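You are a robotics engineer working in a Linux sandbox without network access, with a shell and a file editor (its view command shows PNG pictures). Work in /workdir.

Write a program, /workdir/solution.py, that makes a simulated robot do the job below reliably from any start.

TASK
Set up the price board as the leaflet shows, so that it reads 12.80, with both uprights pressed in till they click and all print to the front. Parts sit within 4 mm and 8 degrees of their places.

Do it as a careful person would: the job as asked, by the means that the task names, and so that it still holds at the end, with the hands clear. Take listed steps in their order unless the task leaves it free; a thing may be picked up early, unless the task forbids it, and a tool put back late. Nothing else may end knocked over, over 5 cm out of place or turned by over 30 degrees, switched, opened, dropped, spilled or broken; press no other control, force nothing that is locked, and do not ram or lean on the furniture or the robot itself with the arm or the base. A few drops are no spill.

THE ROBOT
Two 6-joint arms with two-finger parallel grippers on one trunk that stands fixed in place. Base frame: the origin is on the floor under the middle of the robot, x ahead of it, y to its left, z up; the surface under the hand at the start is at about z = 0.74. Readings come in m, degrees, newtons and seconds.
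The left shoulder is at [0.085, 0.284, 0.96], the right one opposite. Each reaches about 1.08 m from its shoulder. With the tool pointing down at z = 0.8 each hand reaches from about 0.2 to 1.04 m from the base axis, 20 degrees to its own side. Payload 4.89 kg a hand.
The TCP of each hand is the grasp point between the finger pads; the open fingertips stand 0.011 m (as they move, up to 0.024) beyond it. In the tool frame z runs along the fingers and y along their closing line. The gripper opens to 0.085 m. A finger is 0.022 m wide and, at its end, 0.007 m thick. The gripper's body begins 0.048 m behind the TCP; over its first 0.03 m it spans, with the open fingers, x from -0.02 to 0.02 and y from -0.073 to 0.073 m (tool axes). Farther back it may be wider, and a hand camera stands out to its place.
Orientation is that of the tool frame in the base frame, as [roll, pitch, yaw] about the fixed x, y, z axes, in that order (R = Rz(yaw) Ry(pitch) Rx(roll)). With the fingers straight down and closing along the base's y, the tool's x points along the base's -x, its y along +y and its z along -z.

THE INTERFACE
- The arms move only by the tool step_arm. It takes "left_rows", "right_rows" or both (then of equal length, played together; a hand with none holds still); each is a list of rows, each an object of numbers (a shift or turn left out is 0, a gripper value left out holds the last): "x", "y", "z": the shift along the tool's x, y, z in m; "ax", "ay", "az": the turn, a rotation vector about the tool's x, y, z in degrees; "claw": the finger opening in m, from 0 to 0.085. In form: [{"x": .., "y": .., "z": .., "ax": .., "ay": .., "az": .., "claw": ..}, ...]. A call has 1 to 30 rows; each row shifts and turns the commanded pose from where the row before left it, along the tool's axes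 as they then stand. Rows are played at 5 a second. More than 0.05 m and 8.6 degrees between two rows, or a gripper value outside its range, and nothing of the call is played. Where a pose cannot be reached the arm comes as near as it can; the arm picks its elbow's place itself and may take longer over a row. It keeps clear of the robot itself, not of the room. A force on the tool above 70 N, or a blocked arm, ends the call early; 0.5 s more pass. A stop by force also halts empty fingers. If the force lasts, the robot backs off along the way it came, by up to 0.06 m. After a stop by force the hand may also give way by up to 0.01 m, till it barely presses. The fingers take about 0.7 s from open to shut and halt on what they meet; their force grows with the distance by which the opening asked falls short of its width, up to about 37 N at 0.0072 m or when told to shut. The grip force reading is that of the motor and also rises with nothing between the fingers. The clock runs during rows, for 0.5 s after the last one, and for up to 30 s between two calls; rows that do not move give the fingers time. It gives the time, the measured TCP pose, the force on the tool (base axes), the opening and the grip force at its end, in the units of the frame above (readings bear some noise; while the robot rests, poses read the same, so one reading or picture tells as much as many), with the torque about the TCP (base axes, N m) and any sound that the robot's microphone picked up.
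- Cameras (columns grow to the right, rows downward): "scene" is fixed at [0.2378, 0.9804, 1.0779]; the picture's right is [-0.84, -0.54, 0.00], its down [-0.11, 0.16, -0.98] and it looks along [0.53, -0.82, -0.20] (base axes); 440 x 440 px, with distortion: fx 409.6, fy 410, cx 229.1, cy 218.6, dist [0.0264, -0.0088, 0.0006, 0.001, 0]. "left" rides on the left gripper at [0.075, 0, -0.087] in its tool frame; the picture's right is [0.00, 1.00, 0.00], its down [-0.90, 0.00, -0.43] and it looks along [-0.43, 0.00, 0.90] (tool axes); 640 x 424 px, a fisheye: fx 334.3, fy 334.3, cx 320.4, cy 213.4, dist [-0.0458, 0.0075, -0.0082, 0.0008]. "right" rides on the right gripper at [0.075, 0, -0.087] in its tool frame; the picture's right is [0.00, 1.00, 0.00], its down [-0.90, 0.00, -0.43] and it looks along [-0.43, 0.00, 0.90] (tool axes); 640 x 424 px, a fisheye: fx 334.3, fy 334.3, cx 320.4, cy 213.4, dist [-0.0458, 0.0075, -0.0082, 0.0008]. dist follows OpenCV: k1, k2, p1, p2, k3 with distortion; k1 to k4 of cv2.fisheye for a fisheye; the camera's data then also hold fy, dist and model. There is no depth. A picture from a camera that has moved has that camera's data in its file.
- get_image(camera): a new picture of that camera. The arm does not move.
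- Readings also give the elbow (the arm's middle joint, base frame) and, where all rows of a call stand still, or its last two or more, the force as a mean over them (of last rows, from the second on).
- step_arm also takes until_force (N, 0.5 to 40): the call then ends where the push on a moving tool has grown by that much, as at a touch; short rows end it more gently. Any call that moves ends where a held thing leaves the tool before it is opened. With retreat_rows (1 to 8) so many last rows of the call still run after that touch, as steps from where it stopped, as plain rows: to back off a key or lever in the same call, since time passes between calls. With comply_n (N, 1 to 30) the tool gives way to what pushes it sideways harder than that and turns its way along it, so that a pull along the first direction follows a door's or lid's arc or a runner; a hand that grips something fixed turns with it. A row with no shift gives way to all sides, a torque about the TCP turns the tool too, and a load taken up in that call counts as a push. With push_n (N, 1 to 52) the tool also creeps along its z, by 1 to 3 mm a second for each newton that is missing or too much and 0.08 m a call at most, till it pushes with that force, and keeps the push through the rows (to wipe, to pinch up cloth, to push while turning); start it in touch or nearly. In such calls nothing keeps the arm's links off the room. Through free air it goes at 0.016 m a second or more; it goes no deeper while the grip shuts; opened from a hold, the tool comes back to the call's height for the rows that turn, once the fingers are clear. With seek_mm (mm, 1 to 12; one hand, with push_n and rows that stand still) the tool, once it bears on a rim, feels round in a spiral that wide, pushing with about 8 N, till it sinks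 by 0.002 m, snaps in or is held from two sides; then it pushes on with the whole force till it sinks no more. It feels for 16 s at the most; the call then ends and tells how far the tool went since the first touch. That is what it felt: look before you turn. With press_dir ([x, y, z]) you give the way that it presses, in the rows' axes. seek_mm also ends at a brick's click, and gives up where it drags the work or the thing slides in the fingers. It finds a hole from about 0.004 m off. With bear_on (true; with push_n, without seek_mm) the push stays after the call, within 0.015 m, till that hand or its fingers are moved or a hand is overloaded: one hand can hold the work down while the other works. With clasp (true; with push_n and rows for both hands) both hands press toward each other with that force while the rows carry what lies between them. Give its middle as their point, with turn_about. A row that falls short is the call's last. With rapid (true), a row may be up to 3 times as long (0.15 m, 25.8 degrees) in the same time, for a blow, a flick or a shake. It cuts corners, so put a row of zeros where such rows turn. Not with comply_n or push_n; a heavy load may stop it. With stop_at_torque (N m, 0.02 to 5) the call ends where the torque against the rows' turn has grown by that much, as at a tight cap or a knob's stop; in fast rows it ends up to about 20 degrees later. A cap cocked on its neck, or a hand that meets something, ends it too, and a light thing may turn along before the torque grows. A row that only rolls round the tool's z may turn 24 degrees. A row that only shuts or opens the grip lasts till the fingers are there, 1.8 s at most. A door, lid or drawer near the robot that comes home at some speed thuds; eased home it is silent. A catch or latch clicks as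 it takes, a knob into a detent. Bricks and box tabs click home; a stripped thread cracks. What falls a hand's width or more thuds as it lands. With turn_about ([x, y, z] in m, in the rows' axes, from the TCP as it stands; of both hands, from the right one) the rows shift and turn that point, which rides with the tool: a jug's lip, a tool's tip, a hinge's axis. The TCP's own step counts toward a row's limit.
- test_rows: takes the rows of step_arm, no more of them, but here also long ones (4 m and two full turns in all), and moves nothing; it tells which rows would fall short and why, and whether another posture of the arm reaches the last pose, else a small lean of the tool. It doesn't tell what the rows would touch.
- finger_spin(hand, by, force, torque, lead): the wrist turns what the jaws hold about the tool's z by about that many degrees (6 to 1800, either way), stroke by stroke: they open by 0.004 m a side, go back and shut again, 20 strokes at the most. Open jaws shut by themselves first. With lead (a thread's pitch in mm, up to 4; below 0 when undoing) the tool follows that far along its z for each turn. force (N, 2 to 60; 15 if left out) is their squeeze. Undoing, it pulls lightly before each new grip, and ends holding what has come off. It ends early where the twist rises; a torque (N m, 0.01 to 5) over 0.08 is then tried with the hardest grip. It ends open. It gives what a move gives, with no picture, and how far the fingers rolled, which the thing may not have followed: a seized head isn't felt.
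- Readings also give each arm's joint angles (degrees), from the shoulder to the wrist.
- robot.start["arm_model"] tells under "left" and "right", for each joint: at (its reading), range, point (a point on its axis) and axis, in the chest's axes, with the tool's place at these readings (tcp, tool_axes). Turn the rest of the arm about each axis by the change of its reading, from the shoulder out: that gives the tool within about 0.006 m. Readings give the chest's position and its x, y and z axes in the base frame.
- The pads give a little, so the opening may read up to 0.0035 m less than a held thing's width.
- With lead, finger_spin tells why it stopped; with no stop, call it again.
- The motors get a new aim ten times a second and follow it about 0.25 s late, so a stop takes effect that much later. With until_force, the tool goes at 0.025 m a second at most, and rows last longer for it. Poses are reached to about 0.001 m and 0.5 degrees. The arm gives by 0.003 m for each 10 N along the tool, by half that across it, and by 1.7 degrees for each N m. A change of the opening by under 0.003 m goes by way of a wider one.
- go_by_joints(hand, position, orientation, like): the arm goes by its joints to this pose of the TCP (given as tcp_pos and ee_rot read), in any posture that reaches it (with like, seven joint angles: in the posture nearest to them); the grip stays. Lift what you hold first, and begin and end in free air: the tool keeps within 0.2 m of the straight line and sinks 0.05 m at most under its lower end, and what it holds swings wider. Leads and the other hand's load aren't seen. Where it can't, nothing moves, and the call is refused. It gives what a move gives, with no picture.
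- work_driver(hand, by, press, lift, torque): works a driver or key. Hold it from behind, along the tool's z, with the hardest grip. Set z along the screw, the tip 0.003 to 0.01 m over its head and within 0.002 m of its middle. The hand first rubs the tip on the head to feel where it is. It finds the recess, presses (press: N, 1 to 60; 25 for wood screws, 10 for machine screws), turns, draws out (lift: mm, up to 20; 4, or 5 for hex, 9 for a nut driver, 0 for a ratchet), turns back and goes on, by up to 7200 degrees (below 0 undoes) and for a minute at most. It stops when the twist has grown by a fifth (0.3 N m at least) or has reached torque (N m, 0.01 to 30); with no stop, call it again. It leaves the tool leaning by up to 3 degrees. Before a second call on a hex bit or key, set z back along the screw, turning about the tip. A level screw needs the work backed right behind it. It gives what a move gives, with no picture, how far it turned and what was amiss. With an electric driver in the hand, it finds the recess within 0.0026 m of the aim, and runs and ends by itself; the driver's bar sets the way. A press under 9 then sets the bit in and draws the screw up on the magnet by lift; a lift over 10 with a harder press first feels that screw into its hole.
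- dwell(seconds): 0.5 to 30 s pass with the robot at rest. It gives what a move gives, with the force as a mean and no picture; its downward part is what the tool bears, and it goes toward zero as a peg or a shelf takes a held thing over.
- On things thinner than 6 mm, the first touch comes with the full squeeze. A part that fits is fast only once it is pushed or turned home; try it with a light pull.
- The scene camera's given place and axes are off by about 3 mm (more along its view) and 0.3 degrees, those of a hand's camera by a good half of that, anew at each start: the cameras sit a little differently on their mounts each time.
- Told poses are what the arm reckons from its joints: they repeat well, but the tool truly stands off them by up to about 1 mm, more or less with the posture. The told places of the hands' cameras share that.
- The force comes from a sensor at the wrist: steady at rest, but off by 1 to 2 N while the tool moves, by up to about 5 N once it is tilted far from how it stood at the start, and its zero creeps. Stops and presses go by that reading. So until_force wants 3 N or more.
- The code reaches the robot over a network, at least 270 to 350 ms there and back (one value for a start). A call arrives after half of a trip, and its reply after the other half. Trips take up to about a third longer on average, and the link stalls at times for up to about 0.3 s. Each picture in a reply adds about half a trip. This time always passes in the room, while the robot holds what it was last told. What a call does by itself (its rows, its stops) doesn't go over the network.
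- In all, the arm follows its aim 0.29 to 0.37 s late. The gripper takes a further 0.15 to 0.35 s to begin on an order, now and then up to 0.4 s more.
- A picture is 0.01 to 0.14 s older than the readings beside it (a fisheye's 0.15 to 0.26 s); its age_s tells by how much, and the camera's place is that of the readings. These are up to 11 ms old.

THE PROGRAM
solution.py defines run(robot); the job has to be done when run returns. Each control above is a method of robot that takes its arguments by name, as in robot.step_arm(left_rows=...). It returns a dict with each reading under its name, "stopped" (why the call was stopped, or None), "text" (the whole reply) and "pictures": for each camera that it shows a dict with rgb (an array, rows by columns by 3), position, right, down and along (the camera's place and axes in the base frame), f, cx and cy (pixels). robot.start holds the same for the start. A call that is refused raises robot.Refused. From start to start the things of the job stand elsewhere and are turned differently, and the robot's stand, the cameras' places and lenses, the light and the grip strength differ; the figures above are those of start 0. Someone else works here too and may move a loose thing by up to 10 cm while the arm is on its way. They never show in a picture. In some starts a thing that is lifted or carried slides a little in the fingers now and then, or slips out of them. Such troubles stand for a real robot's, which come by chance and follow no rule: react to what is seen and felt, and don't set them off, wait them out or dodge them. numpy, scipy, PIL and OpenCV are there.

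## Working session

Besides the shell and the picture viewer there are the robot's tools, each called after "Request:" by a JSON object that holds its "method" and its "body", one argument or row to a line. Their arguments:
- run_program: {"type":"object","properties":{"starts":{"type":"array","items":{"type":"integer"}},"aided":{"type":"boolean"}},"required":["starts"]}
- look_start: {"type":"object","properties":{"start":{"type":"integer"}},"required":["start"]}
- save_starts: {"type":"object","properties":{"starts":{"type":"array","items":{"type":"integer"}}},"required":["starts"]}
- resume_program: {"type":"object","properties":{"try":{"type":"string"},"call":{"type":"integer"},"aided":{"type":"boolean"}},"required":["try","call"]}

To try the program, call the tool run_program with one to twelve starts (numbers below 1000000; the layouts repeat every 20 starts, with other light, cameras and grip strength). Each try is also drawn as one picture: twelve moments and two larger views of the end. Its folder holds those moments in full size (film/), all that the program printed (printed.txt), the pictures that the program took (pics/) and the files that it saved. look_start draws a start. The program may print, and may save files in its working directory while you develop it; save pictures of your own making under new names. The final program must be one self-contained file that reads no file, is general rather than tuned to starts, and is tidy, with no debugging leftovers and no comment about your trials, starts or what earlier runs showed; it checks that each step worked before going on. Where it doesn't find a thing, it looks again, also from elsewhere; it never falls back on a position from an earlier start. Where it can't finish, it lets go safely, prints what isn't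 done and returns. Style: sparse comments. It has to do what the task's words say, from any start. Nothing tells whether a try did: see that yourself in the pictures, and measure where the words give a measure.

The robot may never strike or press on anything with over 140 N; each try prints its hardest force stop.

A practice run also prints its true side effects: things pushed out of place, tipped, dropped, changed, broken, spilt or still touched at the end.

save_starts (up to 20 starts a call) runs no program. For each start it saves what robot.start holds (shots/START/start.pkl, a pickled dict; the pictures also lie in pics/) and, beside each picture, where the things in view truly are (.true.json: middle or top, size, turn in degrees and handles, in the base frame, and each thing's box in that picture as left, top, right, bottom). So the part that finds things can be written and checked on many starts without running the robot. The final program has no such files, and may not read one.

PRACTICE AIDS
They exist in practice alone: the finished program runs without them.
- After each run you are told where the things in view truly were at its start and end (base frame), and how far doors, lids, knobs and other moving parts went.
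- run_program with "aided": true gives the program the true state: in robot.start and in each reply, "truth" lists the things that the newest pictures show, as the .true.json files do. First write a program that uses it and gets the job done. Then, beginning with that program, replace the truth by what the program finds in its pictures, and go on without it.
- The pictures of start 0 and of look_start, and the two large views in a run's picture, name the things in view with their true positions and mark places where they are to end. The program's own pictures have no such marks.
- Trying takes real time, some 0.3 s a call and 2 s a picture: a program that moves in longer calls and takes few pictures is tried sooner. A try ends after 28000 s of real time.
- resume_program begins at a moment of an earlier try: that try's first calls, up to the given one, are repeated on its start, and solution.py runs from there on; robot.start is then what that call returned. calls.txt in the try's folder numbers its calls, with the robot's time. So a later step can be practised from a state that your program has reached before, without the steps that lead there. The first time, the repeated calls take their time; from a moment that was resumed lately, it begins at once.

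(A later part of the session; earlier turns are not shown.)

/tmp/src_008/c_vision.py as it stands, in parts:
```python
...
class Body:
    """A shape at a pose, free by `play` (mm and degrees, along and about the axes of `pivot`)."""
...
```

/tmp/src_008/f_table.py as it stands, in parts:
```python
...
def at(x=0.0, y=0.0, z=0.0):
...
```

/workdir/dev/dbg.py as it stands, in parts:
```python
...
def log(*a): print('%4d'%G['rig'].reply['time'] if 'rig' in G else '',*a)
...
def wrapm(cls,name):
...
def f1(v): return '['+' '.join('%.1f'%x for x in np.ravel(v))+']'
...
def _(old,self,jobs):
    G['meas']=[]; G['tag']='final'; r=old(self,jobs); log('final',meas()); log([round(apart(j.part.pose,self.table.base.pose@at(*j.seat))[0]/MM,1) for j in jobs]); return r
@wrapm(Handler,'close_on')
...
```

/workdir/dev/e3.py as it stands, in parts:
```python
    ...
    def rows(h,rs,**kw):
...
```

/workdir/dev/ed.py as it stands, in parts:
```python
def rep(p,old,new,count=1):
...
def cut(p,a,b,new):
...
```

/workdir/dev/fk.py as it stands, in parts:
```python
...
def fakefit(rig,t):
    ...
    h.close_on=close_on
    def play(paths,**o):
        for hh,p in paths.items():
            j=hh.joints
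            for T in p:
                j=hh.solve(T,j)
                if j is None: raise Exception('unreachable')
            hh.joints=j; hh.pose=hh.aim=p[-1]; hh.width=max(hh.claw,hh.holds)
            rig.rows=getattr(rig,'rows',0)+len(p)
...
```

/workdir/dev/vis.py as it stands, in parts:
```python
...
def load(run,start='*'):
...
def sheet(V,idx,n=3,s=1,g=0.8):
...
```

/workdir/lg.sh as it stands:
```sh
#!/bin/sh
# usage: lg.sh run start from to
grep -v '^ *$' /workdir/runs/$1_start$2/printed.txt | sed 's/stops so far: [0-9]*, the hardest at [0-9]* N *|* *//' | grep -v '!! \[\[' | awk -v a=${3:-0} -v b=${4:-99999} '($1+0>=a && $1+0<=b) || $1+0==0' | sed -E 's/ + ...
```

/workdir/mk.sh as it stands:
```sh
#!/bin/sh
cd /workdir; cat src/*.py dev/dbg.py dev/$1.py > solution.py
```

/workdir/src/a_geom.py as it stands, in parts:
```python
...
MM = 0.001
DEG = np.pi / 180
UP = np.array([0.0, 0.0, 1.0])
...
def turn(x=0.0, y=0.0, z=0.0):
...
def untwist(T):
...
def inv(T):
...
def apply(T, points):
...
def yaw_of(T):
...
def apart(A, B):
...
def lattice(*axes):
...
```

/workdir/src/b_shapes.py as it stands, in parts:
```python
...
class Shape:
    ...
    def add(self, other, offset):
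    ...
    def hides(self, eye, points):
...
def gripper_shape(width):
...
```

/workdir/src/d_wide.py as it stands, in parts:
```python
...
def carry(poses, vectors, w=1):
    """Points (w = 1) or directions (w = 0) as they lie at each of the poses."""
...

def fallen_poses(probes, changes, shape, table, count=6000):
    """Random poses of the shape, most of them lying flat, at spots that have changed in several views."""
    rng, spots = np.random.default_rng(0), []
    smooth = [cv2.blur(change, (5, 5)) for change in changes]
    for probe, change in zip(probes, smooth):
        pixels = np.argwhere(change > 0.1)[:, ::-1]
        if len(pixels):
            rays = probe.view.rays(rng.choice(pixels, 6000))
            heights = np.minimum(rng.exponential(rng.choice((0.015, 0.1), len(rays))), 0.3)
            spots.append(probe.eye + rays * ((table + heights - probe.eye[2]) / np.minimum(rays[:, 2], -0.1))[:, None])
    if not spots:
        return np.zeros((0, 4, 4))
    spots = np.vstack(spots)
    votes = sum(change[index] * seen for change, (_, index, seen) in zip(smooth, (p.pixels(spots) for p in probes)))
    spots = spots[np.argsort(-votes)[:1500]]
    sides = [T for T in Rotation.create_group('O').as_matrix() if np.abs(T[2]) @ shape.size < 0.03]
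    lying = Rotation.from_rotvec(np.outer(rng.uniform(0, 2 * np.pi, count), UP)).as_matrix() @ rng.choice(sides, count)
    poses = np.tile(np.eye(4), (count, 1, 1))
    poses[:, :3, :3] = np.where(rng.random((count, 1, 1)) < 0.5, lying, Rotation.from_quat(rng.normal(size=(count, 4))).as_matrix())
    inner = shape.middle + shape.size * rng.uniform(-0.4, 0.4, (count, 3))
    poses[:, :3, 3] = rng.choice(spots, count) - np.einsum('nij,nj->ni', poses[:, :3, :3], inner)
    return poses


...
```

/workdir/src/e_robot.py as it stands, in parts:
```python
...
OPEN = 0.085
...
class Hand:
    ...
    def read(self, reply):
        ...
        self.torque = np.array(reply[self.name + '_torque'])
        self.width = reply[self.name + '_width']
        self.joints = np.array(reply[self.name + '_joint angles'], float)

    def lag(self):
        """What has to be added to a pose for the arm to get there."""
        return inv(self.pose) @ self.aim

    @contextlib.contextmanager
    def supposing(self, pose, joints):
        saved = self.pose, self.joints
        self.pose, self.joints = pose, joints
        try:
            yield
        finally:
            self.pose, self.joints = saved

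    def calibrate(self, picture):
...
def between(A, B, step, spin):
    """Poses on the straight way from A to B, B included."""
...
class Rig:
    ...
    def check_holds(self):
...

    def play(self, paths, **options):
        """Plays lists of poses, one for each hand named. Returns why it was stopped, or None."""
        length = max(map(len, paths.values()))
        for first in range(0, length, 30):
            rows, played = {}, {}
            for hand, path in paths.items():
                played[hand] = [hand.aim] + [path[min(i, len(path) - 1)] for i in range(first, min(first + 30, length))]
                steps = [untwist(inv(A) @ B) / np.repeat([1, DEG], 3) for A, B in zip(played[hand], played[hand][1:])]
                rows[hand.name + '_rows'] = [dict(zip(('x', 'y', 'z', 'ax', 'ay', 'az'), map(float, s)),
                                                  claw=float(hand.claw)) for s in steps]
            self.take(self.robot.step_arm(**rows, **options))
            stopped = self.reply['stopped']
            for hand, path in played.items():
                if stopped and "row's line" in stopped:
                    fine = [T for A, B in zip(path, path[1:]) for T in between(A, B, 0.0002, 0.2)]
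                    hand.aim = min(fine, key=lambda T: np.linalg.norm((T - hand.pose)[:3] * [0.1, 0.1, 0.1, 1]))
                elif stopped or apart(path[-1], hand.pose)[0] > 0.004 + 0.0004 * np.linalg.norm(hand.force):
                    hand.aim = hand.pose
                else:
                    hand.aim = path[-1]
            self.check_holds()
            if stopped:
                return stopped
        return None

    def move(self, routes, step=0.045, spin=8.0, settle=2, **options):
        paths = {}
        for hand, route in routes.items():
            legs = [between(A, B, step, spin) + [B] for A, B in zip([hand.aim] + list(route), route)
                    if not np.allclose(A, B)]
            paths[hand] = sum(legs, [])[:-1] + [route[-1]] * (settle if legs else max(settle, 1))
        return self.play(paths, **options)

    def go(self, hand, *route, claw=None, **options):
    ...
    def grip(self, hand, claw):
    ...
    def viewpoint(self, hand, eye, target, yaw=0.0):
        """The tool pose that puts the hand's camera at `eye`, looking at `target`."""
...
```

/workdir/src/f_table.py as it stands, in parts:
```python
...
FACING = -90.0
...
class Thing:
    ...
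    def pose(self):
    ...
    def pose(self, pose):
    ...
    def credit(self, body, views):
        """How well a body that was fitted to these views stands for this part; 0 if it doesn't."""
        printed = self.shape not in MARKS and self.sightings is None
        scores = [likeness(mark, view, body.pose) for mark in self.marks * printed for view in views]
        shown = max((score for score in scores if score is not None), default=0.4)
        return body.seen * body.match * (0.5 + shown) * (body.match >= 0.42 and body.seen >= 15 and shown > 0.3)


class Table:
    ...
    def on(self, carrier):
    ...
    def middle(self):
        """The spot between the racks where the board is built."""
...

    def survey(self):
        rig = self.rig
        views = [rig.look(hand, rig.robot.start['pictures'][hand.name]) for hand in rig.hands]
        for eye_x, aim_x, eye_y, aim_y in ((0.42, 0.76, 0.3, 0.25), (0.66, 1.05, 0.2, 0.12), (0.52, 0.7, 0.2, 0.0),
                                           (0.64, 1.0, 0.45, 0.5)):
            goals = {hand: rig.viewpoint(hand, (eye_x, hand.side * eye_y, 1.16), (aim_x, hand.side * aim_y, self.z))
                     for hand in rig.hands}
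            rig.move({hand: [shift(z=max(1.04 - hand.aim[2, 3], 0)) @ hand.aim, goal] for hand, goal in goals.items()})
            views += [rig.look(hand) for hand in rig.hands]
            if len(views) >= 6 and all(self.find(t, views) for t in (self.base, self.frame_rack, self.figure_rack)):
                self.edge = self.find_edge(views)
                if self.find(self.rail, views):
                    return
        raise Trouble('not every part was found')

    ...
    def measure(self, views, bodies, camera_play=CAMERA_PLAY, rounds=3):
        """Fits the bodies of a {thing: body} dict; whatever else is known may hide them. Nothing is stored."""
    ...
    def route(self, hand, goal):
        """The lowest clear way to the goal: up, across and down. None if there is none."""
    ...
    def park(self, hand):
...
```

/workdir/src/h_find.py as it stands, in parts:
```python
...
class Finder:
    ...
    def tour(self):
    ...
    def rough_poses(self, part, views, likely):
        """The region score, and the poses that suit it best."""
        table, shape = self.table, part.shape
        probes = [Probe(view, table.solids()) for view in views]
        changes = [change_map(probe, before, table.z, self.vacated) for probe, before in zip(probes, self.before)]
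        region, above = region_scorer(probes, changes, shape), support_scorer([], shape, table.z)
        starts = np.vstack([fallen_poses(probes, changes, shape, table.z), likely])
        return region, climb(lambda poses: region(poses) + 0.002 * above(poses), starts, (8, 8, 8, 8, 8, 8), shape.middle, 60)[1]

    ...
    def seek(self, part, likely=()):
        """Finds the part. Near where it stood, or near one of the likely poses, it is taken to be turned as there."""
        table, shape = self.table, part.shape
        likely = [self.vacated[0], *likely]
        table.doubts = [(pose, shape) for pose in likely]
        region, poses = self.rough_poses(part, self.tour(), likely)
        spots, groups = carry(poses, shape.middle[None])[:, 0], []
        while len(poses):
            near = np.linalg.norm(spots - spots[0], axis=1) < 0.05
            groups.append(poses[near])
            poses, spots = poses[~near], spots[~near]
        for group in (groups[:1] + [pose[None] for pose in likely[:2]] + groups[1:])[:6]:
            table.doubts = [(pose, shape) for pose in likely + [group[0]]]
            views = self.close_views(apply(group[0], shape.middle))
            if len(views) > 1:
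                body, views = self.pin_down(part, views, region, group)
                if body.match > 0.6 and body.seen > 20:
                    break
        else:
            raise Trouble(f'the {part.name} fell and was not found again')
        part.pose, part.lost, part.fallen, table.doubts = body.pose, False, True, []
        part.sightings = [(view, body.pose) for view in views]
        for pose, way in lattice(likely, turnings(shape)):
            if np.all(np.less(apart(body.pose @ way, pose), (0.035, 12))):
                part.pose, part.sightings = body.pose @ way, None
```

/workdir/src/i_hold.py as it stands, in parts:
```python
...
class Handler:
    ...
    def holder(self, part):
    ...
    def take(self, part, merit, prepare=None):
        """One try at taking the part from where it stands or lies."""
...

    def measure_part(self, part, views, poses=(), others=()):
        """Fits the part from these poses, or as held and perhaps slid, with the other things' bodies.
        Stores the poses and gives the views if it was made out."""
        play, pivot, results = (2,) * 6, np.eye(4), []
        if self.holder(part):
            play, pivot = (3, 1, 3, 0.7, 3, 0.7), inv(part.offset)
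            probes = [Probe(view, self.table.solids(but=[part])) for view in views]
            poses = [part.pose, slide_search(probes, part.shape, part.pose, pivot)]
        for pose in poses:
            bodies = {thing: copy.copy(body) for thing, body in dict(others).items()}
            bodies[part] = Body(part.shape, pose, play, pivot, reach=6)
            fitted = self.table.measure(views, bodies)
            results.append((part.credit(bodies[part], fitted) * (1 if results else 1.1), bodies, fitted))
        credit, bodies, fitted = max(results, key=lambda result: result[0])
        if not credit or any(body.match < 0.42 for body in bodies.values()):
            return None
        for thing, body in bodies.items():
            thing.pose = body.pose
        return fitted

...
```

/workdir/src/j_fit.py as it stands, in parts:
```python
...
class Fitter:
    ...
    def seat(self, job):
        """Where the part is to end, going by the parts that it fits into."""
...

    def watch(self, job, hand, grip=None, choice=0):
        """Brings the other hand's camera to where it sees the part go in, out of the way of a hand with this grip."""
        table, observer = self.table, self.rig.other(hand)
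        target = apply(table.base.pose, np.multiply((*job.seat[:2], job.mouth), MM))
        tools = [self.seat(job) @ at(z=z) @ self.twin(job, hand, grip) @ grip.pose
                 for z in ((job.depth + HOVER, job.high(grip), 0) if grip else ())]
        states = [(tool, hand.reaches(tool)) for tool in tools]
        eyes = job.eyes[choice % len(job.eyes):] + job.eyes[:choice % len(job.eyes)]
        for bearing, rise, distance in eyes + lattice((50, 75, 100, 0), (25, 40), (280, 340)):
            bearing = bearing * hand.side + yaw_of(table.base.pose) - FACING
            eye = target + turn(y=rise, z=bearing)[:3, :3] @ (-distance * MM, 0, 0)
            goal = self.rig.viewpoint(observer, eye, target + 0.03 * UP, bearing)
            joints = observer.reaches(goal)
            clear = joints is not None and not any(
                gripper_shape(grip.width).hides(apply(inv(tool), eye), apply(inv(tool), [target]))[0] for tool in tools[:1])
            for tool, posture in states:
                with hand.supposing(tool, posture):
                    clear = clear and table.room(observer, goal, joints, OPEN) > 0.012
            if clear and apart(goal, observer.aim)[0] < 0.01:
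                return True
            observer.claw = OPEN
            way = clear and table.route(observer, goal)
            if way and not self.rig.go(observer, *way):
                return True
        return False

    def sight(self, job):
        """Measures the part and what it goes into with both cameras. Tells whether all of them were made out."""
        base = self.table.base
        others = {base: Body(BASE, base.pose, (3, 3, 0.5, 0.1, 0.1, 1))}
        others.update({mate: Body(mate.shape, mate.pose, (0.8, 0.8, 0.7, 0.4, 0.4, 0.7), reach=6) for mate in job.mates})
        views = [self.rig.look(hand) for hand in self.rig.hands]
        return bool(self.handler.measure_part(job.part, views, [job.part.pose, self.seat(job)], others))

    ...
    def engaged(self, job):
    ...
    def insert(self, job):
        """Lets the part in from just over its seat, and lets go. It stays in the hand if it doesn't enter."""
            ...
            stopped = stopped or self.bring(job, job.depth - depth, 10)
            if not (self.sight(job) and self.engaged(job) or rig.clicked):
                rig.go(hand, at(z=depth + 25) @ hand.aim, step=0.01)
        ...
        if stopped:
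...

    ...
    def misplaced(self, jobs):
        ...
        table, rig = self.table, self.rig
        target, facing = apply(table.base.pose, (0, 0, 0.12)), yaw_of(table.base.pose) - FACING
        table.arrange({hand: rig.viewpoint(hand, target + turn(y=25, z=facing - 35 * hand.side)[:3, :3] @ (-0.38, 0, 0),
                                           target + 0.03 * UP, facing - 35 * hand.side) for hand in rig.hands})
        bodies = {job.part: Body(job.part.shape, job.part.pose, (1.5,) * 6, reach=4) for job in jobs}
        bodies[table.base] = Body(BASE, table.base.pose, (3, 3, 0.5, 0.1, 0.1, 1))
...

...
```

```bash
cd /workdir; cat > ev.sh <<'E'
#!/bin/sh
# events only
for d in /workdir/runs/$1_start*; do s=${d##*start}; echo "== $s"; /workdir/lg.sh $1 $s | grep -v -E 'heard: snap|bring -5 True|close True|PART|^ ?[0-9]+ base' | awk '!/ sight/ || /MOVED/' | head -${2:-30}; done
E
chmod +x ev.sh; ./ev.sh 015
```

```text
== 10
 271 !! stopped in row 7 (left hand): the held thing left the tool [[708.0, 355.0, 969.0, 0.0], [584.0, 96.0, 863.0, 85.2]]
 271 TROUBLE a part slipped out of the left hand
Stopped: row 1 steps farther than a row can; nothing moved
Not in place: tile 2, tile 1, upright, upright, name panel, offer panel, top rail, star
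 302 cpu 22
== 16
 407 sight #82 ba 0.90/131 up 0.90/35 L-1.00 MOVED [-0.5 -2.1 0.7 -0.6 0.6 -0.1] at [-2.1 -3.4 148.4 -1.0 0.1 0.0]
 415 sight #84 ba 0.91/161 up 0.91/61 L-1.00 MOVED [0.2 -0.8 2.0 0.0 0.1 0.2] at [2.1 -0.6 40.4 -0.0 0.3 0.2]
 545 sight #112 ba 0.77/94 up 0.85/51 up 0.94/59 na 0.92/57 L0.81 MOVED [3.5 0.1 -0.4 -0.1 0.4 0.0] at [3.8 0.2 178.6 -0.3 0.7 -0.1]
 757 sight #157 ba 0.76/90 to 0.95/123 st 0.63/24 L0.76 MOVED [2.1 -2.1 0.9 -1.5 -1.0 -0.6] at [1.4 -2.8 28.7 -1.6 -0.7 -0.5]
 767 NOSIGHT #161 ba 0.75/80 to 0.93/108 st 0.54/13 L0.77 at [-0.6 0.1 4.4 0.1 0.1 0.2]
 776 sight #163 ba 0.71/79 to 0.95/127 st 0.69/22 L0.82 MOVED [0.7 -0.3 -0.7 -0.1 -3.0 0.2] at [-0.6 0.0 71.6 -0.1 -2.9 0.4]
 782 sight #165 ba 0.68/72 to 0.93/120 st 0.68/21 L0.84 MOVED [-1.0 0.1 1.1 -0.1 2.9 0.1] at [-1.1 0.4 29.2 0.0 3.0 -0.1]
 788 NOSIGHT #167 ba 0.76/84 to 0.90/104 st 0.60/12 L0.85 at [0.3 -0.1 5.0 0.0 -0.0 0.3]
 809 NOSIGHT #173 ba 0.79/94 to 0.94/106 st 0.67/10 L0.85 at [-0.2 -0.6 5.1 -0.2 0.2 -0.3]
 818 sight #175 ba 0.76/81 to 0.91/123 st 0.73/22 L0.84 MOVED [1.1 0.0 -0.9 0.2 -3.2 -0.1] at [-0.8 1.9 71.8 0.2 -3.0 0.0]
 829 NOSIGHT #179 ba 0.75/79 to 0.87/103 st 0.65/11 L0.77 at [0.2 -0.6 5.0 0.1 -0.1 0.1]
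 838 sight #181 ba 0.71/82 to 0.90/121 st 0.70/21 L-1.00 MOVED [0.4 0.0 -0.3 0.1 -2.4 -0.1] at [-1.4 1.9 72.4 0.2 -2.5 -0.2]
 843 sight #183 ba 0.72/78 to 0.93/120 st 0.67/20 L0.85 MOVED [-1.2 0.2 0.5 -0.1 3.2 -0.2] at [-1.0 -0.4 28.0 -0.4 3.1 0.1]
 849 NOSIGHT #185 ba 0.75/85 to 0.93/109 st 0.63/12 L0.86 at [0.6 -0.6 4.8 -0.0 0.2 0.0]
 870 NOSIGHT #191 ba 0.76/94 to 0.95/107 st 0.71/12 L0.90 at [0.2 -0.3 4.5 -0.2 -0.0 -0.2]
 891 NOSIGHT #197 ba 0.70/74 to 0.86/102 st 0.65/11 L0.81 at [0.6 -0.6 5.3 -0.1 0.0 0.3]
 905 sight #201 ba 0.71/76 to 0.95/122 st 0.67/20 L0.83 MOVED [0.9 0.3 0.3 -0.0 2.8 0.0] at [0.8 -0.5 28.5 -0.4 2.8 0.1]
 911 NOSIGHT #203 ba 0.75/85 to 0.94/107 st 0.63/12 L0.85 at [0.1 -0.5 4.2 -0.4 0.1 -0.0]
 935 NOSIGHT #211 ba 0.79/95 to 0.93/105 st 0.71/12 L0.90 at [0.6 -0.6 5.1 -0.0 -0.1 0.1]
 956 NOSIGHT #217 ba 0.75/82 to 0.91/107 st 0.67/12 L0.83 at [0.7 -0.4 4.3 -0.2 -0.3 -0.0]
 970 sight #221 ba 0.69/74 to 0.95/123 st 0.71/22 L0.83 MOVED [1.1 0.5 0.5 -0.0 2.7 -0.0] at [1.0 0.5 28.4 -0.0 2.7 0.6]
 976 NOSIGHT #223 ba 0.71/80 to 0.92/106 st 0.64/9 L0.83 at [0.2 -0.4 5.6 0.0 -0.1 -0.1]
 997 NOSIGHT #229 ba 0.77/92 to 0.93/105 st 0.74/14 L0.89 at [-0.3 -0.6 4.8 0.0 -0.0 -0.1]
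1006 sight #231 ba 0.76/81 to 0.81/110 st 0.73/22 L0.83 MOVED [1.4 -0.0 -0.7 0.1 -3.3 -0.1] at [-0.1 2.2 72.8 -0.1 -3.4 0.3]
1017 NOSIGHT #235 ba 0.75/79 to 0.91/107 st 0.62/10 L0.80 at [0.3 -0.8 4.2 -0.1 0.1 -0.2]
1037 NOSIGHT #241 ba 0.72/81 to 0.96/111 st 0.65/11 L0.84 at [1.2 -0.8 4.8 -0.3 -0.2 0.0]
1076 final #251 un 0.89/24 ti 0.89/25 ti 0.77/23 ti 0.81/22 ti 0.74/20 up 0.85/60 up 0.80/51 na 0.98/42 of 1.00/23 to 0.99/89 st 0.68/21 ba 0.55/102
1076 [(1.4), (1.3), (1.1), (1.6), (0.9), (3.0), (1.5), (2.2), (2.8), (1.5), (1.6)]
The price board is set up.
1084 cpu 117
== 19
 226 sight #47 ba 0.73/208 ti 0.75/27 L-1.00 MOVED [-1.7 0.3 0.2 0.1 2.2 0.0] at [-1.3 -0.1 7.8 0.3 2.1 -0.3]
 285 sight #60 ba 0.71/205 ti 0.74/31 L-1.00 MOVED [-0.6 -0.4 10.6 -0.3 -1.4 0.1] at [-0.3 0.1 16.9 -0.1 -1.1 0.1]
 293 sight #62 ba 0.78/220 ti 0.94/50 L-1.00 MOVED [0.2 0.5 -10.1 0.2 1.8 0.0] at [0.0 2.0 65.2 0.3 1.3 -0.1]
 353 sight #75 ba 0.72/173 ti 0.76/42 L-1.00 MOVED [-2.5 0.5 1.4 -0.3 -0.1 0.2] at [-2.4 4.2 64.9 -0.3 -0.4 0.5]
 486 sight #103 ba 0.83/130 up 0.97/64 L-1.00 MOVED [0.0 -1.1 -2.5 -0.1 0.0 0.1] at [0.5 0.5 35.2 -0.0 -0.3 -0.0]
 495 bring -5 False [-0.1 0.5 -2.9 0.5 -0.1 -0.1]
 756 NOSIGHT #163 ba 0.79/94 to 0.85/100 st 0.61/11 L0.78 at [-0.7 0.1 4.8 -0.1 0.2 -0.1]
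 784 sight #171 ba 0.72/86 to 0.91/145 st 0.64/16 L0.90 MOVED [0.3 0.1 0.1 -2.2 0.5 0.6] at [0.7 -0.0 1.8 -2.1 0.3 0.4]
 784 TROUBLE no clear way for the left hand
Stopped: no clear way for the left hand
The price board is set up.
 793 cpu 76
== 7
 164 bring -5 False [-0.0 0.4 0.4 0.1 -0.1 -0.0]
 230 sight #43 ba 0.81/240 ti 0.73/35 L0.70 MOVED [0.6 -0.5 -0.0 2.4 0.1 0.2] at [0.1 -0.0 0.6 2.3 0.6 0.3]
 340 sight #67 ba 0.73/207 ti 0.74/29 L-1.00 MOVED [-2.2 0.3 0.4 0.3 2.8 -0.1] at [-2.0 0.5 7.2 0.4 2.7 -0.1]
 513 sight #102 ba 0.76/96 up 0.87/33 L-1.00 MOVED [0.6 -0.8 0.4 2.3 -0.1 -0.0] at [1.2 -2.0 147.5 2.5 -0.4 0.2]
 521 sight #104 ba 0.79/126 up 0.92/60 L-1.00 MOVED [-0.4 -1.1 1.6 -2.3 0.2 0.2] at [0.1 -0.6 40.0 -2.1 0.4 -0.1]
 777 sight #162 ba 0.72/87 to 0.97/127 st 0.66/25 L0.82 MOVED [1.4 -2.6 0.8 -1.8 -0.9 -0.4] at [1.3 -3.0 28.5 -1.9 -0.6 -0.5]
 786 NOSIGHT #166 ba 0.70/74 to 0.93/110 st 0.68/13 L0.74 at [0.3 0.1 5.2 0.1 -0.0 -0.4]
 806 NOSIGHT #172 ba 0.71/82 to 0.92/105 st 0.62/13 L0.84 at [0.5 -0.3 4.2 -0.2 -0.3 -0.1]
 826 NOSIGHT #178 ba 0.77/94 to 0.93/105 st 0.64/9 L0.83 at [-0.3 -0.7 5.1 -0.1 -0.1 0.3]
 846 NOSIGHT #184 ba 0.71/75 to 0.89/103 st 0.68/13 L0.74 at [-0.3 -0.7 4.8 -0.2 -0.0 -0.1]
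 865 NOSIGHT #190 ba 0.70/80 to 0.91/106 st 0.61/11 L0.78 at [1.3 -0.4 4.9 -0.2 0.0 -0.1]
 885 NOSIGHT #196 ba 0.75/91 to 0.93/105 st 0.67/12 L0.85 at [-0.3 -0.4 5.2 -0.1 -0.1 -0.1]
 899 sight #200 ba 0.69/69 to 0.94/122 st 0.72/21 L0.84 MOVED [-0.6 0.2 0.4 -0.3 2.7 -0.1] at [-0.2 1.0 29.0 -0.5 2.8 -0.1]
 905 NOSIGHT #202 ba 0.71/75 to 0.91/106 st 0.68/13 L0.79 at [-0.1 -0.7 5.4 -0.2 0.3 -0.2]
 924 NOSIGHT #208 ba 0.72/82 to 0.93/108 st 0.59/13 L0.79 at [1.0 -0.5 5.0 -0.2 -0.1 -0.1]
 944 NOSIGHT #214 ba 0.76/92 to 0.89/101 st 0.68/13 L0.85 at [-0.3 -1.2 5.1 -0.3 0.0 -0.1]
 952 sight #216 ba 0.71/77 to 0.85/116 st 0.67/24 L0.85 MOVED [2.1 0.1 0.0 0.3 -3.2 -0.2] at [2.5 1.6 72.6 0.0 -3.2 -0.1]
 957 sight #218 ba 0.64/64 to 0.95/123 st 0.74/28 L0.81 MOVED [-1.0 0.1 0.4 -0.2 2.1 -0.1] at [-1.0 0.8 28.7 -0.1 2.4 -0.5]
 963 NOSIGHT #220 ba 0.70/75 to 0.90/104 st 0.64/14 L0.73 at [-0.0 -0.9 5.2 -0.1 0.1 0.2]
 983 NOSIGHT #226 ba 0.72/83 to 0.91/105 st 0.53/9 L0.77 at [0.9 -1.1 4.9 -0.3 0.0 0.0]
1002 sight #232 ba 0.71/88 to 0.91/103 st 0.71/17 L0.85 MOVED [-0.6 -0.7 -0.5 -0.2 2.0 -0.1] at [-0.5 -1.2 4.4 -0.2 2.0 -0.0]
1011 TROUBLE no clear way for the left hand
Stopped: no clear way for the left hand
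The price board is set up.
1022 cpu 106
```

```bash
cd /workdir && tail -22 runs/015_start10/calls.txt | tr '\n' ';'; ls runs/015_start10; cat > /tmp/b.py <<'E'
exec(open('/workdir/dev/vis.py').read())
V=load(15,10); n=len(V)
for v in V[-7:]: print(v.s['t'],v.s['tag'],v.s['hand'],v.tool[:3,3],v.tool[:3,2],v.s['joints'][v.s['hand']])
sheet(V,range(n-6,n),3,0.8)
E
python3 /tmp/b.py
```

```text
136 257.8 s step_arm;137 258.1 s get_image;138 259.6 s step_arm;139 263.3 s step_arm;140 265.2 s step_arm;141 267.3 s step_arm;142 269.1 s step_arm;143 271.3 s step_arm;144 273.1 s step_arm;145 275.1 s step_arm;146 278.4 s step_arm;147 278.7 s get_image;148 279.2 s get_image;149 282.9 s step_arm;150 286.5 s step_arm;151 286.8 s get_image;152 287.3 s get_image;153 292.8 s step_arm;154 293.1 s get_image;155 296.4 s step_arm;156 299.9 s step_arm;157 302.5 s step_arm;calls.txt
cases.pkl
film
film.png
pics
printed.txt
shots.pkl
solution.py
249.9 ref tile 2 right [ 0.57 -0.1   1.1 ] [ 0.15  0.07 -0.99] [ 19.2   8.8   0.   88.9 107.1  89.2  17.4]
257.8 ref tile 2 left [0.71 0.38 0.87] [-0.01 -0.01 -1.  ] [ -8.7  30.2   0.   92.7 122.5  89.6 -90.5]
278.4 seek tile 2 left [0.8  0.37 1.1 ] [ 0.   -0.12 -0.99] [ -9.   34.4   0.   50.4  83.9  83.2 -99.1]
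278.4 seek tile 2 right [ 0.8  -0.22  1.1 ] [-0.    0.12 -0.99] [  2.8  37.9   0.   45.5  83.6  82.9 -86.5]
286.5 seek tile 2 left [0.57 0.25 1.11] [ 0.16 -0.07 -0.99] [  2.4  -1.1   0.   99.4 107.5  86.4   0.6]
286.5 seek tile 2 right [ 0.57 -0.09  1.11] [ 0.15  0.06 -0.99] [ 19.4   8.8   0.   88.9 107.2  89.5  17.3]
292.8 seek tile 2 left [0.21 0.55 0.85] [-0.3  -0.05 -0.95] [ -63.   -24.4    0.   154.3  119.   104.  -160.1]
```

View /workdir/v/a.png

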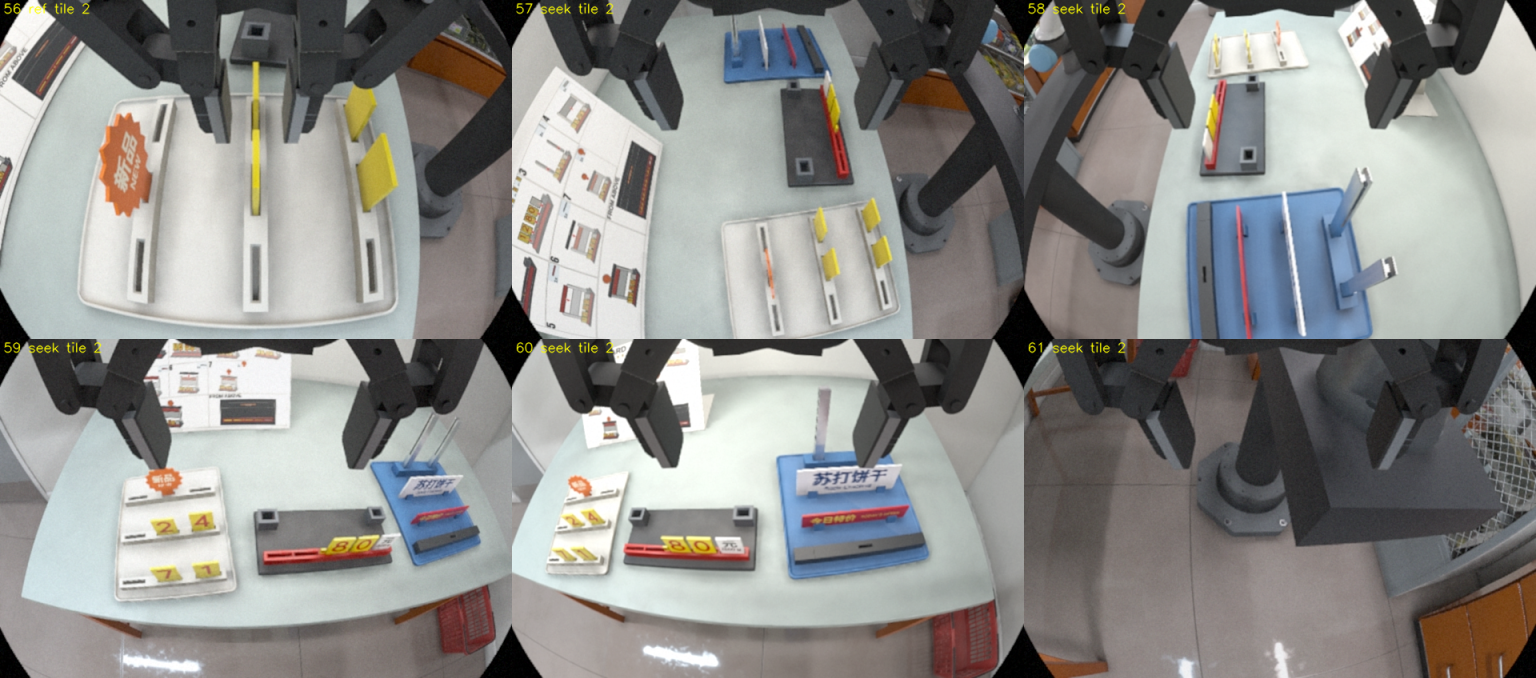

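```bash
cd /workdir && python3 - <<'E'
exec(open('/workdir/dev/ed.py').read())
cut('src/e_robot.py',"    def play(","    def move(",'''    def play(self, paths, **options):
        """Plays lists of poses, one for each hand named. Returns why it was stopped, or None."""
        while any(paths.values()):
            paths = {hand: between(hand.aim, path[0], 0.049, 8.5) + path[1:] if path else [hand.aim]
                     for hand, path in paths.items()}
            length = min(max(map(len, paths.values())), 30)
            played = {hand: ([hand.aim] + path + path[-1:] * length)[:length + 1] for hand, path in paths.items()}
            paths = {hand: path[length:] for hand, path in paths.items()}
            self.take(self.robot.step_arm(**{hand.name + '_rows': hand.rows(path) for hand, path in played.items()}, **options))
            stopped = self.reply['stopped']
            for hand, path in played.items():
                off = apart(path[-1], hand.pose)[0]
                if stopped and "row's line" in stopped:
                    fine = [T for A, B in zip(path, path[1:]) for T in between(A, B, 0.0002, 0.2)]
                    hand.aim = min(fine, key=lambda T: np.linalg.norm((T - hand.pose)[:3] * [0.1, 0.1, 0.1, 1]))
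                else:
                    hand.aim = hand.pose if stopped or off > 0.004 + 0.0004 * np.linalg.norm(hand.force) else path[-1]
                stopped = stopped or ('the arm fell short' if off > 0.025 else None)
            self.check_holds()
            if stopped:
                return stopped
        return None

''')
rep('src/e_robot.py','''    @contextlib.contextmanager
''','''    def rows(self, path):
        steps = [untwist(inv(A) @ B) / np.repeat([1, DEG], 3) for A, B in zip(path, path[1:])]
        return [dict(zip(('x', 'y', 'z', 'ax', 'ay', 'az', 'claw'), map(float, (*step, self.claw)))) for step in steps]

    @contextlib.contextmanager
''')
rep('src/f_table.py',"""        return body.seen * body.match * (0.5 + shown) * (body.match >= 0.42 and body.seen >= 15 and shown > 0.3)""",
"""        sure = body.match >= 0.42 and shown > 0.3 and body.seen >= (6 if shown > 0.6 else 15)
        return body.seen * body.match * (0.5 + shown) * sure""")
rep('src/f_table.py',"""    def survey(self):""","""    def holds(self, points):
        \"\"\"Which points are over the part of the table that the hands can work on.\"\"\"
        return (points[..., 0] > self.edge - 0.01) & (points[..., 0] < 1.2) & (np.abs(points[..., 1] - self.middle()[1]) < 0.62)

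    def survey(self):""")
rep('src/d_wide.py',"def fallen_poses(probes, changes, shape, table, count=6000):","def fallen_poses(probes, changes, shape, table, allowed, count=6000):")
rep('src/d_wide.py',"""    if not spots:
        return np.zeros((0, 4, 4))
    spots = np.vstack(spots)
""","""    spots = np.vstack(spots)
    spots = spots[allowed(spots)]
    if not len(spots):
        return np.zeros((0, 4, 4))
""")
rep('src/d_wide.py',"rng, spots = np.random.default_rng(0), []","rng, spots = np.random.default_rng(0), [np.zeros((0, 3))]")
rep('src/h_find.py',"fallen_poses(probes, changes, shape, table.z)","fallen_poses(probes, changes, shape, table.z, table.holds)")
cut('src/h_find.py',"        region, poses = self.rough_poses(part, self.tour(), likely)","            table.doubts = [(pose, shape) for pose in likely + [group[0]]]","""        views = self.tour()
        region, poses = self.rough_poses(part, views, likely)
        spots, groups = carry(poses, shape.middle[None])[:, 0], []
        while len(poses):
            near = np.linalg.norm(spots - spots[0], axis=1) < 0.05
            groups += [poses[near]] * int(table.holds(spots[0]))
            poses, spots = poses[~near], spots[~near]
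        back = Body(shape, likely[0], (1,) * 6, reach=3)
        table.measure(views, {part: back})
        groups.insert(0 if back.match > 0.6 else 2, likely[0][None])
        groups[3:3] = [pose[None] for pose in likely[1:2]]
        for group in groups[:6]:
""")
rep('src/i_hold.py',"def measure_part(self, part, views, poses=(), others=()):","def measure_part(self, part, views, poses=(), others=(), trust=1.1):")
rep('src/i_hold.py',"(1 if results else 1.1)","(1 if results else trust)")
rep('src/j_fit.py',"    def sight(self, job):","    def sight(self, job, trust=1.1):")
rep('src/j_fit.py',"[job.part.pose, self.seat(job)], others))","[job.part.pose, self.seat(job)], others, trust))")
rep('src/j_fit.py',"if not (self.sight(job) and self.engaged(job) or rig.clicked):","if not (self.sight(job, 1.4) and self.engaged(job) or rig.clicked):")
cut('src/j_fit.py',"        target, facing = apply(table.base.pose, (0, 0, 0.12))","        bodies = {job.part","""        target = apply(table.base.pose, (0, 0, 0.14))
        for hand in rig.hands:
            table.park(hand)
        for hand in rig.hands:
            goals = (self.eye_pose(hand, target, *eye) for eye in lattice((30, 45, 60), (20, 35), (360, 300)))
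            hand.claw = OPEN
            rig.go(hand, *next(filter(None, (table.route(hand, goal) for goal in goals)), [hand.aim]))
""")
rep('src/j_fit.py',"""    def watch(self""","""    def eye_pose(self, hand, target, bearing, rise, distance):
        \"\"\"The tool pose for a look at the target from the board's front, this far round to the hand's own side.\"\"\"
        bearing = yaw_of(self.table.base.pose) - FACING - bearing * hand.side
        eye = target + turn(y=rise, z=bearing)[:3, :3] @ (-distance * MM, 0, 0)
        return self.rig.viewpoint(hand, eye, target + 0.03 * UP, bearing)

    def watch(self""")
cut('src/j_fit.py',"        for bearing, rise, distance in eyes +","            joints = observer.reaches","""        for eye in eyes + lattice((50, 75, 100, 0), (25, 40), (280, 340)):
            goal = self.eye_pose(observer, target, *eye)
            sightline = np.array([(goal @ observer.mount)[:3, 3], target])
""")
rep('src/j_fit.py',"gripper_shape(grip.width).hides(apply(inv(tool), eye), apply(inv(tool), [target]))[0] for tool in tools[:1])","gripper_shape(grip.width).hides(*np.split(apply(inv(tool), sightline), 2))[0] for tool in tools[:1])")
rep('dev/dbg.py',"log([round(apart(j.part.pose,self.table.base.pose@at(*j.seat))[0]/MM,1) for j in jobs])","log(f1([apart(j.part.pose,self.table.base.pose@at(*j.seat))[0]/MM for j in jobs]))")
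E
cat > dev/drop.py <<'E'
# practice only: lets each listed part go once while it is carried to its seat
DROP=dict(parts=None,done=set(),rng=None,now=False,share=(0.25,0.95))
@wrapm(Fitter,'line_up')
def _(old,self,job,attempt):
    if DROP['rng'] is None: DROP['rng']=np.random.default_rng(int(self.rig.robot.start.get('pictures',{}).get('left',{}).get('f',1)*1e3)%100000+DROP.get('seed',0))
    DROP['now']=id(job) not in DROP['done'] and (DROP['parts'] is None or any(k in job.part.name for k in DROP['parts'])); DROP['done'].add(id(job))
    return old(self,job,attempt)
@wrapm(Rig,'play')
def _(old,self,paths,**o):
    h=list(paths)[0]
    if DROP['now'] and h.holds and len(paths)==1:
        DROP['now']=False; p=paths[h]; k=max(1,int(len(p)*DROP['rng'].uniform(*DROP['share'])))
        old(self,{h:p[:k]}); w=h.holds; h.holds=0; h.claw=w+0.004; old(self,{h:p[k:k+2]+[p[min(k+1,len(p)-1)]]}); log('DROP at',f1(h.pose[:3,3]/MM))
        h.claw=0.0; old(self,{h:[h.aim]}); h.holds=w; self.check_holds(); return old(self,{h:p[k+2:] or p[-1:]})
    return old(self,paths,**o)
@wrapm(Fitter,'fit_part')
def _(old,self,job):
    try: old(self,job)
    except Trouble:
        log('FAILED',job.part.name); self.table.doubts=[]
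        if self.handler.holder(job.part) or job.clicks or job.part is self.table.rail or job.part is self.table.name_panel: raise
E
cp dev/drop.py dev/e9.py; ./mk.sh e9; timeout 550 python3 dev/fk.py "[0]" 2>&1 | head -3
```

```text
0 15.9s 1723
      watch unit:True b10 r20 d250
    unit t:l c[0 1 0] d[ 0.  0. -1.] p[ 0.  0. 59.]
```

```bash
cd /workdir && ls && wc -l src/*.py dev/*.py && cat mk.sh && cat dev/e9.py
```

```text
dev
ev.sh
lg.sh
mk.sh
pics
runs
shots
solution.py
src
start0
v
    82 src/a_geom.py
   272 src/b_shapes.py
   195 src/c_vision.py
   102 src/d_search.py
   203 src/d_wide.py
   203 src/e_robot.py
   253 src/f_table.py
   155 src/g_base.py
    95 src/h_find.py
   272 src/i_hold.py
   335 src/j_fit.py
    39 src/k_run.py
   116 dev/dbg.py
    21 dev/drop.py
    12 dev/e1.py
    33 dev/e2.py
    55 dev/e3.py
    32 dev/e4.py
    15 dev/e5.py
    17 dev/e6.py
     0 dev/e7.py
    14 dev/e8.py
    21 dev/e9.py
     7 dev/ed.py
    22 dev/fake.py
    46 dev/fk.py
    36 dev/geo.py
    45 dev/lib0.py
    15 dev/m1.py
    35 dev/m2.py
    12 dev/mont.py
    11 dev/t.py
    87 dev/vis.py
  2858 total
#!/bin/sh
cd /workdir; cat src/*.py dev/dbg.py dev/$1.py > solution.py
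# practice only: lets each listed part go once while it is carried to its seat
DROP=dict(parts=None,done=set(),rng=None,now=False,share=(0.25,0.95))
@wrapm(Fitter,'line_up')
def _(old,self,job,attempt):
    if DROP['rng'] is None: DROP['rng']=np.random.default_rng(int(self.rig.robot.start.get('pictures',{}).get('left',{}).get('f',1)*1e3)%100000+DROP.get('seed',0))
    DROP['now']=id(job) not in DROP['done'] and (DROP['parts'] is None or any(k in job.part.name for k in DROP['parts'])); DROP['done'].add(id(job))
    return old(self,job,attempt)
@wrapm(Rig,'play')
def _(old,self,paths,**o):
    h=list(paths)[0]
    if DROP['now'] and h.holds and len(paths)==1:
        DROP['now']=False; p=paths[h]; k=max(1,int(len(p)*DROP['rng'].uniform(*DROP['share'])))
        old(self,{h:p[:k]}); w=h.holds; h.holds=0; h.claw=w+0.004; old(self,{h:p[k:k+2]+[p[min(k+1,len(p)-1)]]}); log('DROP at',f1(h.pose[:3,3]/MM))
        h.claw=0.0; old(self,{h:[h.aim]}); h.holds=w; self.check_holds(); return old(self,{h:p[k+2:] or p[-1:]})
    return old(self,paths,**o)
@wrapm(Fitter,'fit_part')
def _(old,self,job):
    try: old(self,job)
    except Trouble:
        log('FAILED',job.part.name); self.table.doubts=[]
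        if self.handler.holder(job.part) or job.clicks or job.part is self.table.rail or job.part is self.table.name_panel: raise
```

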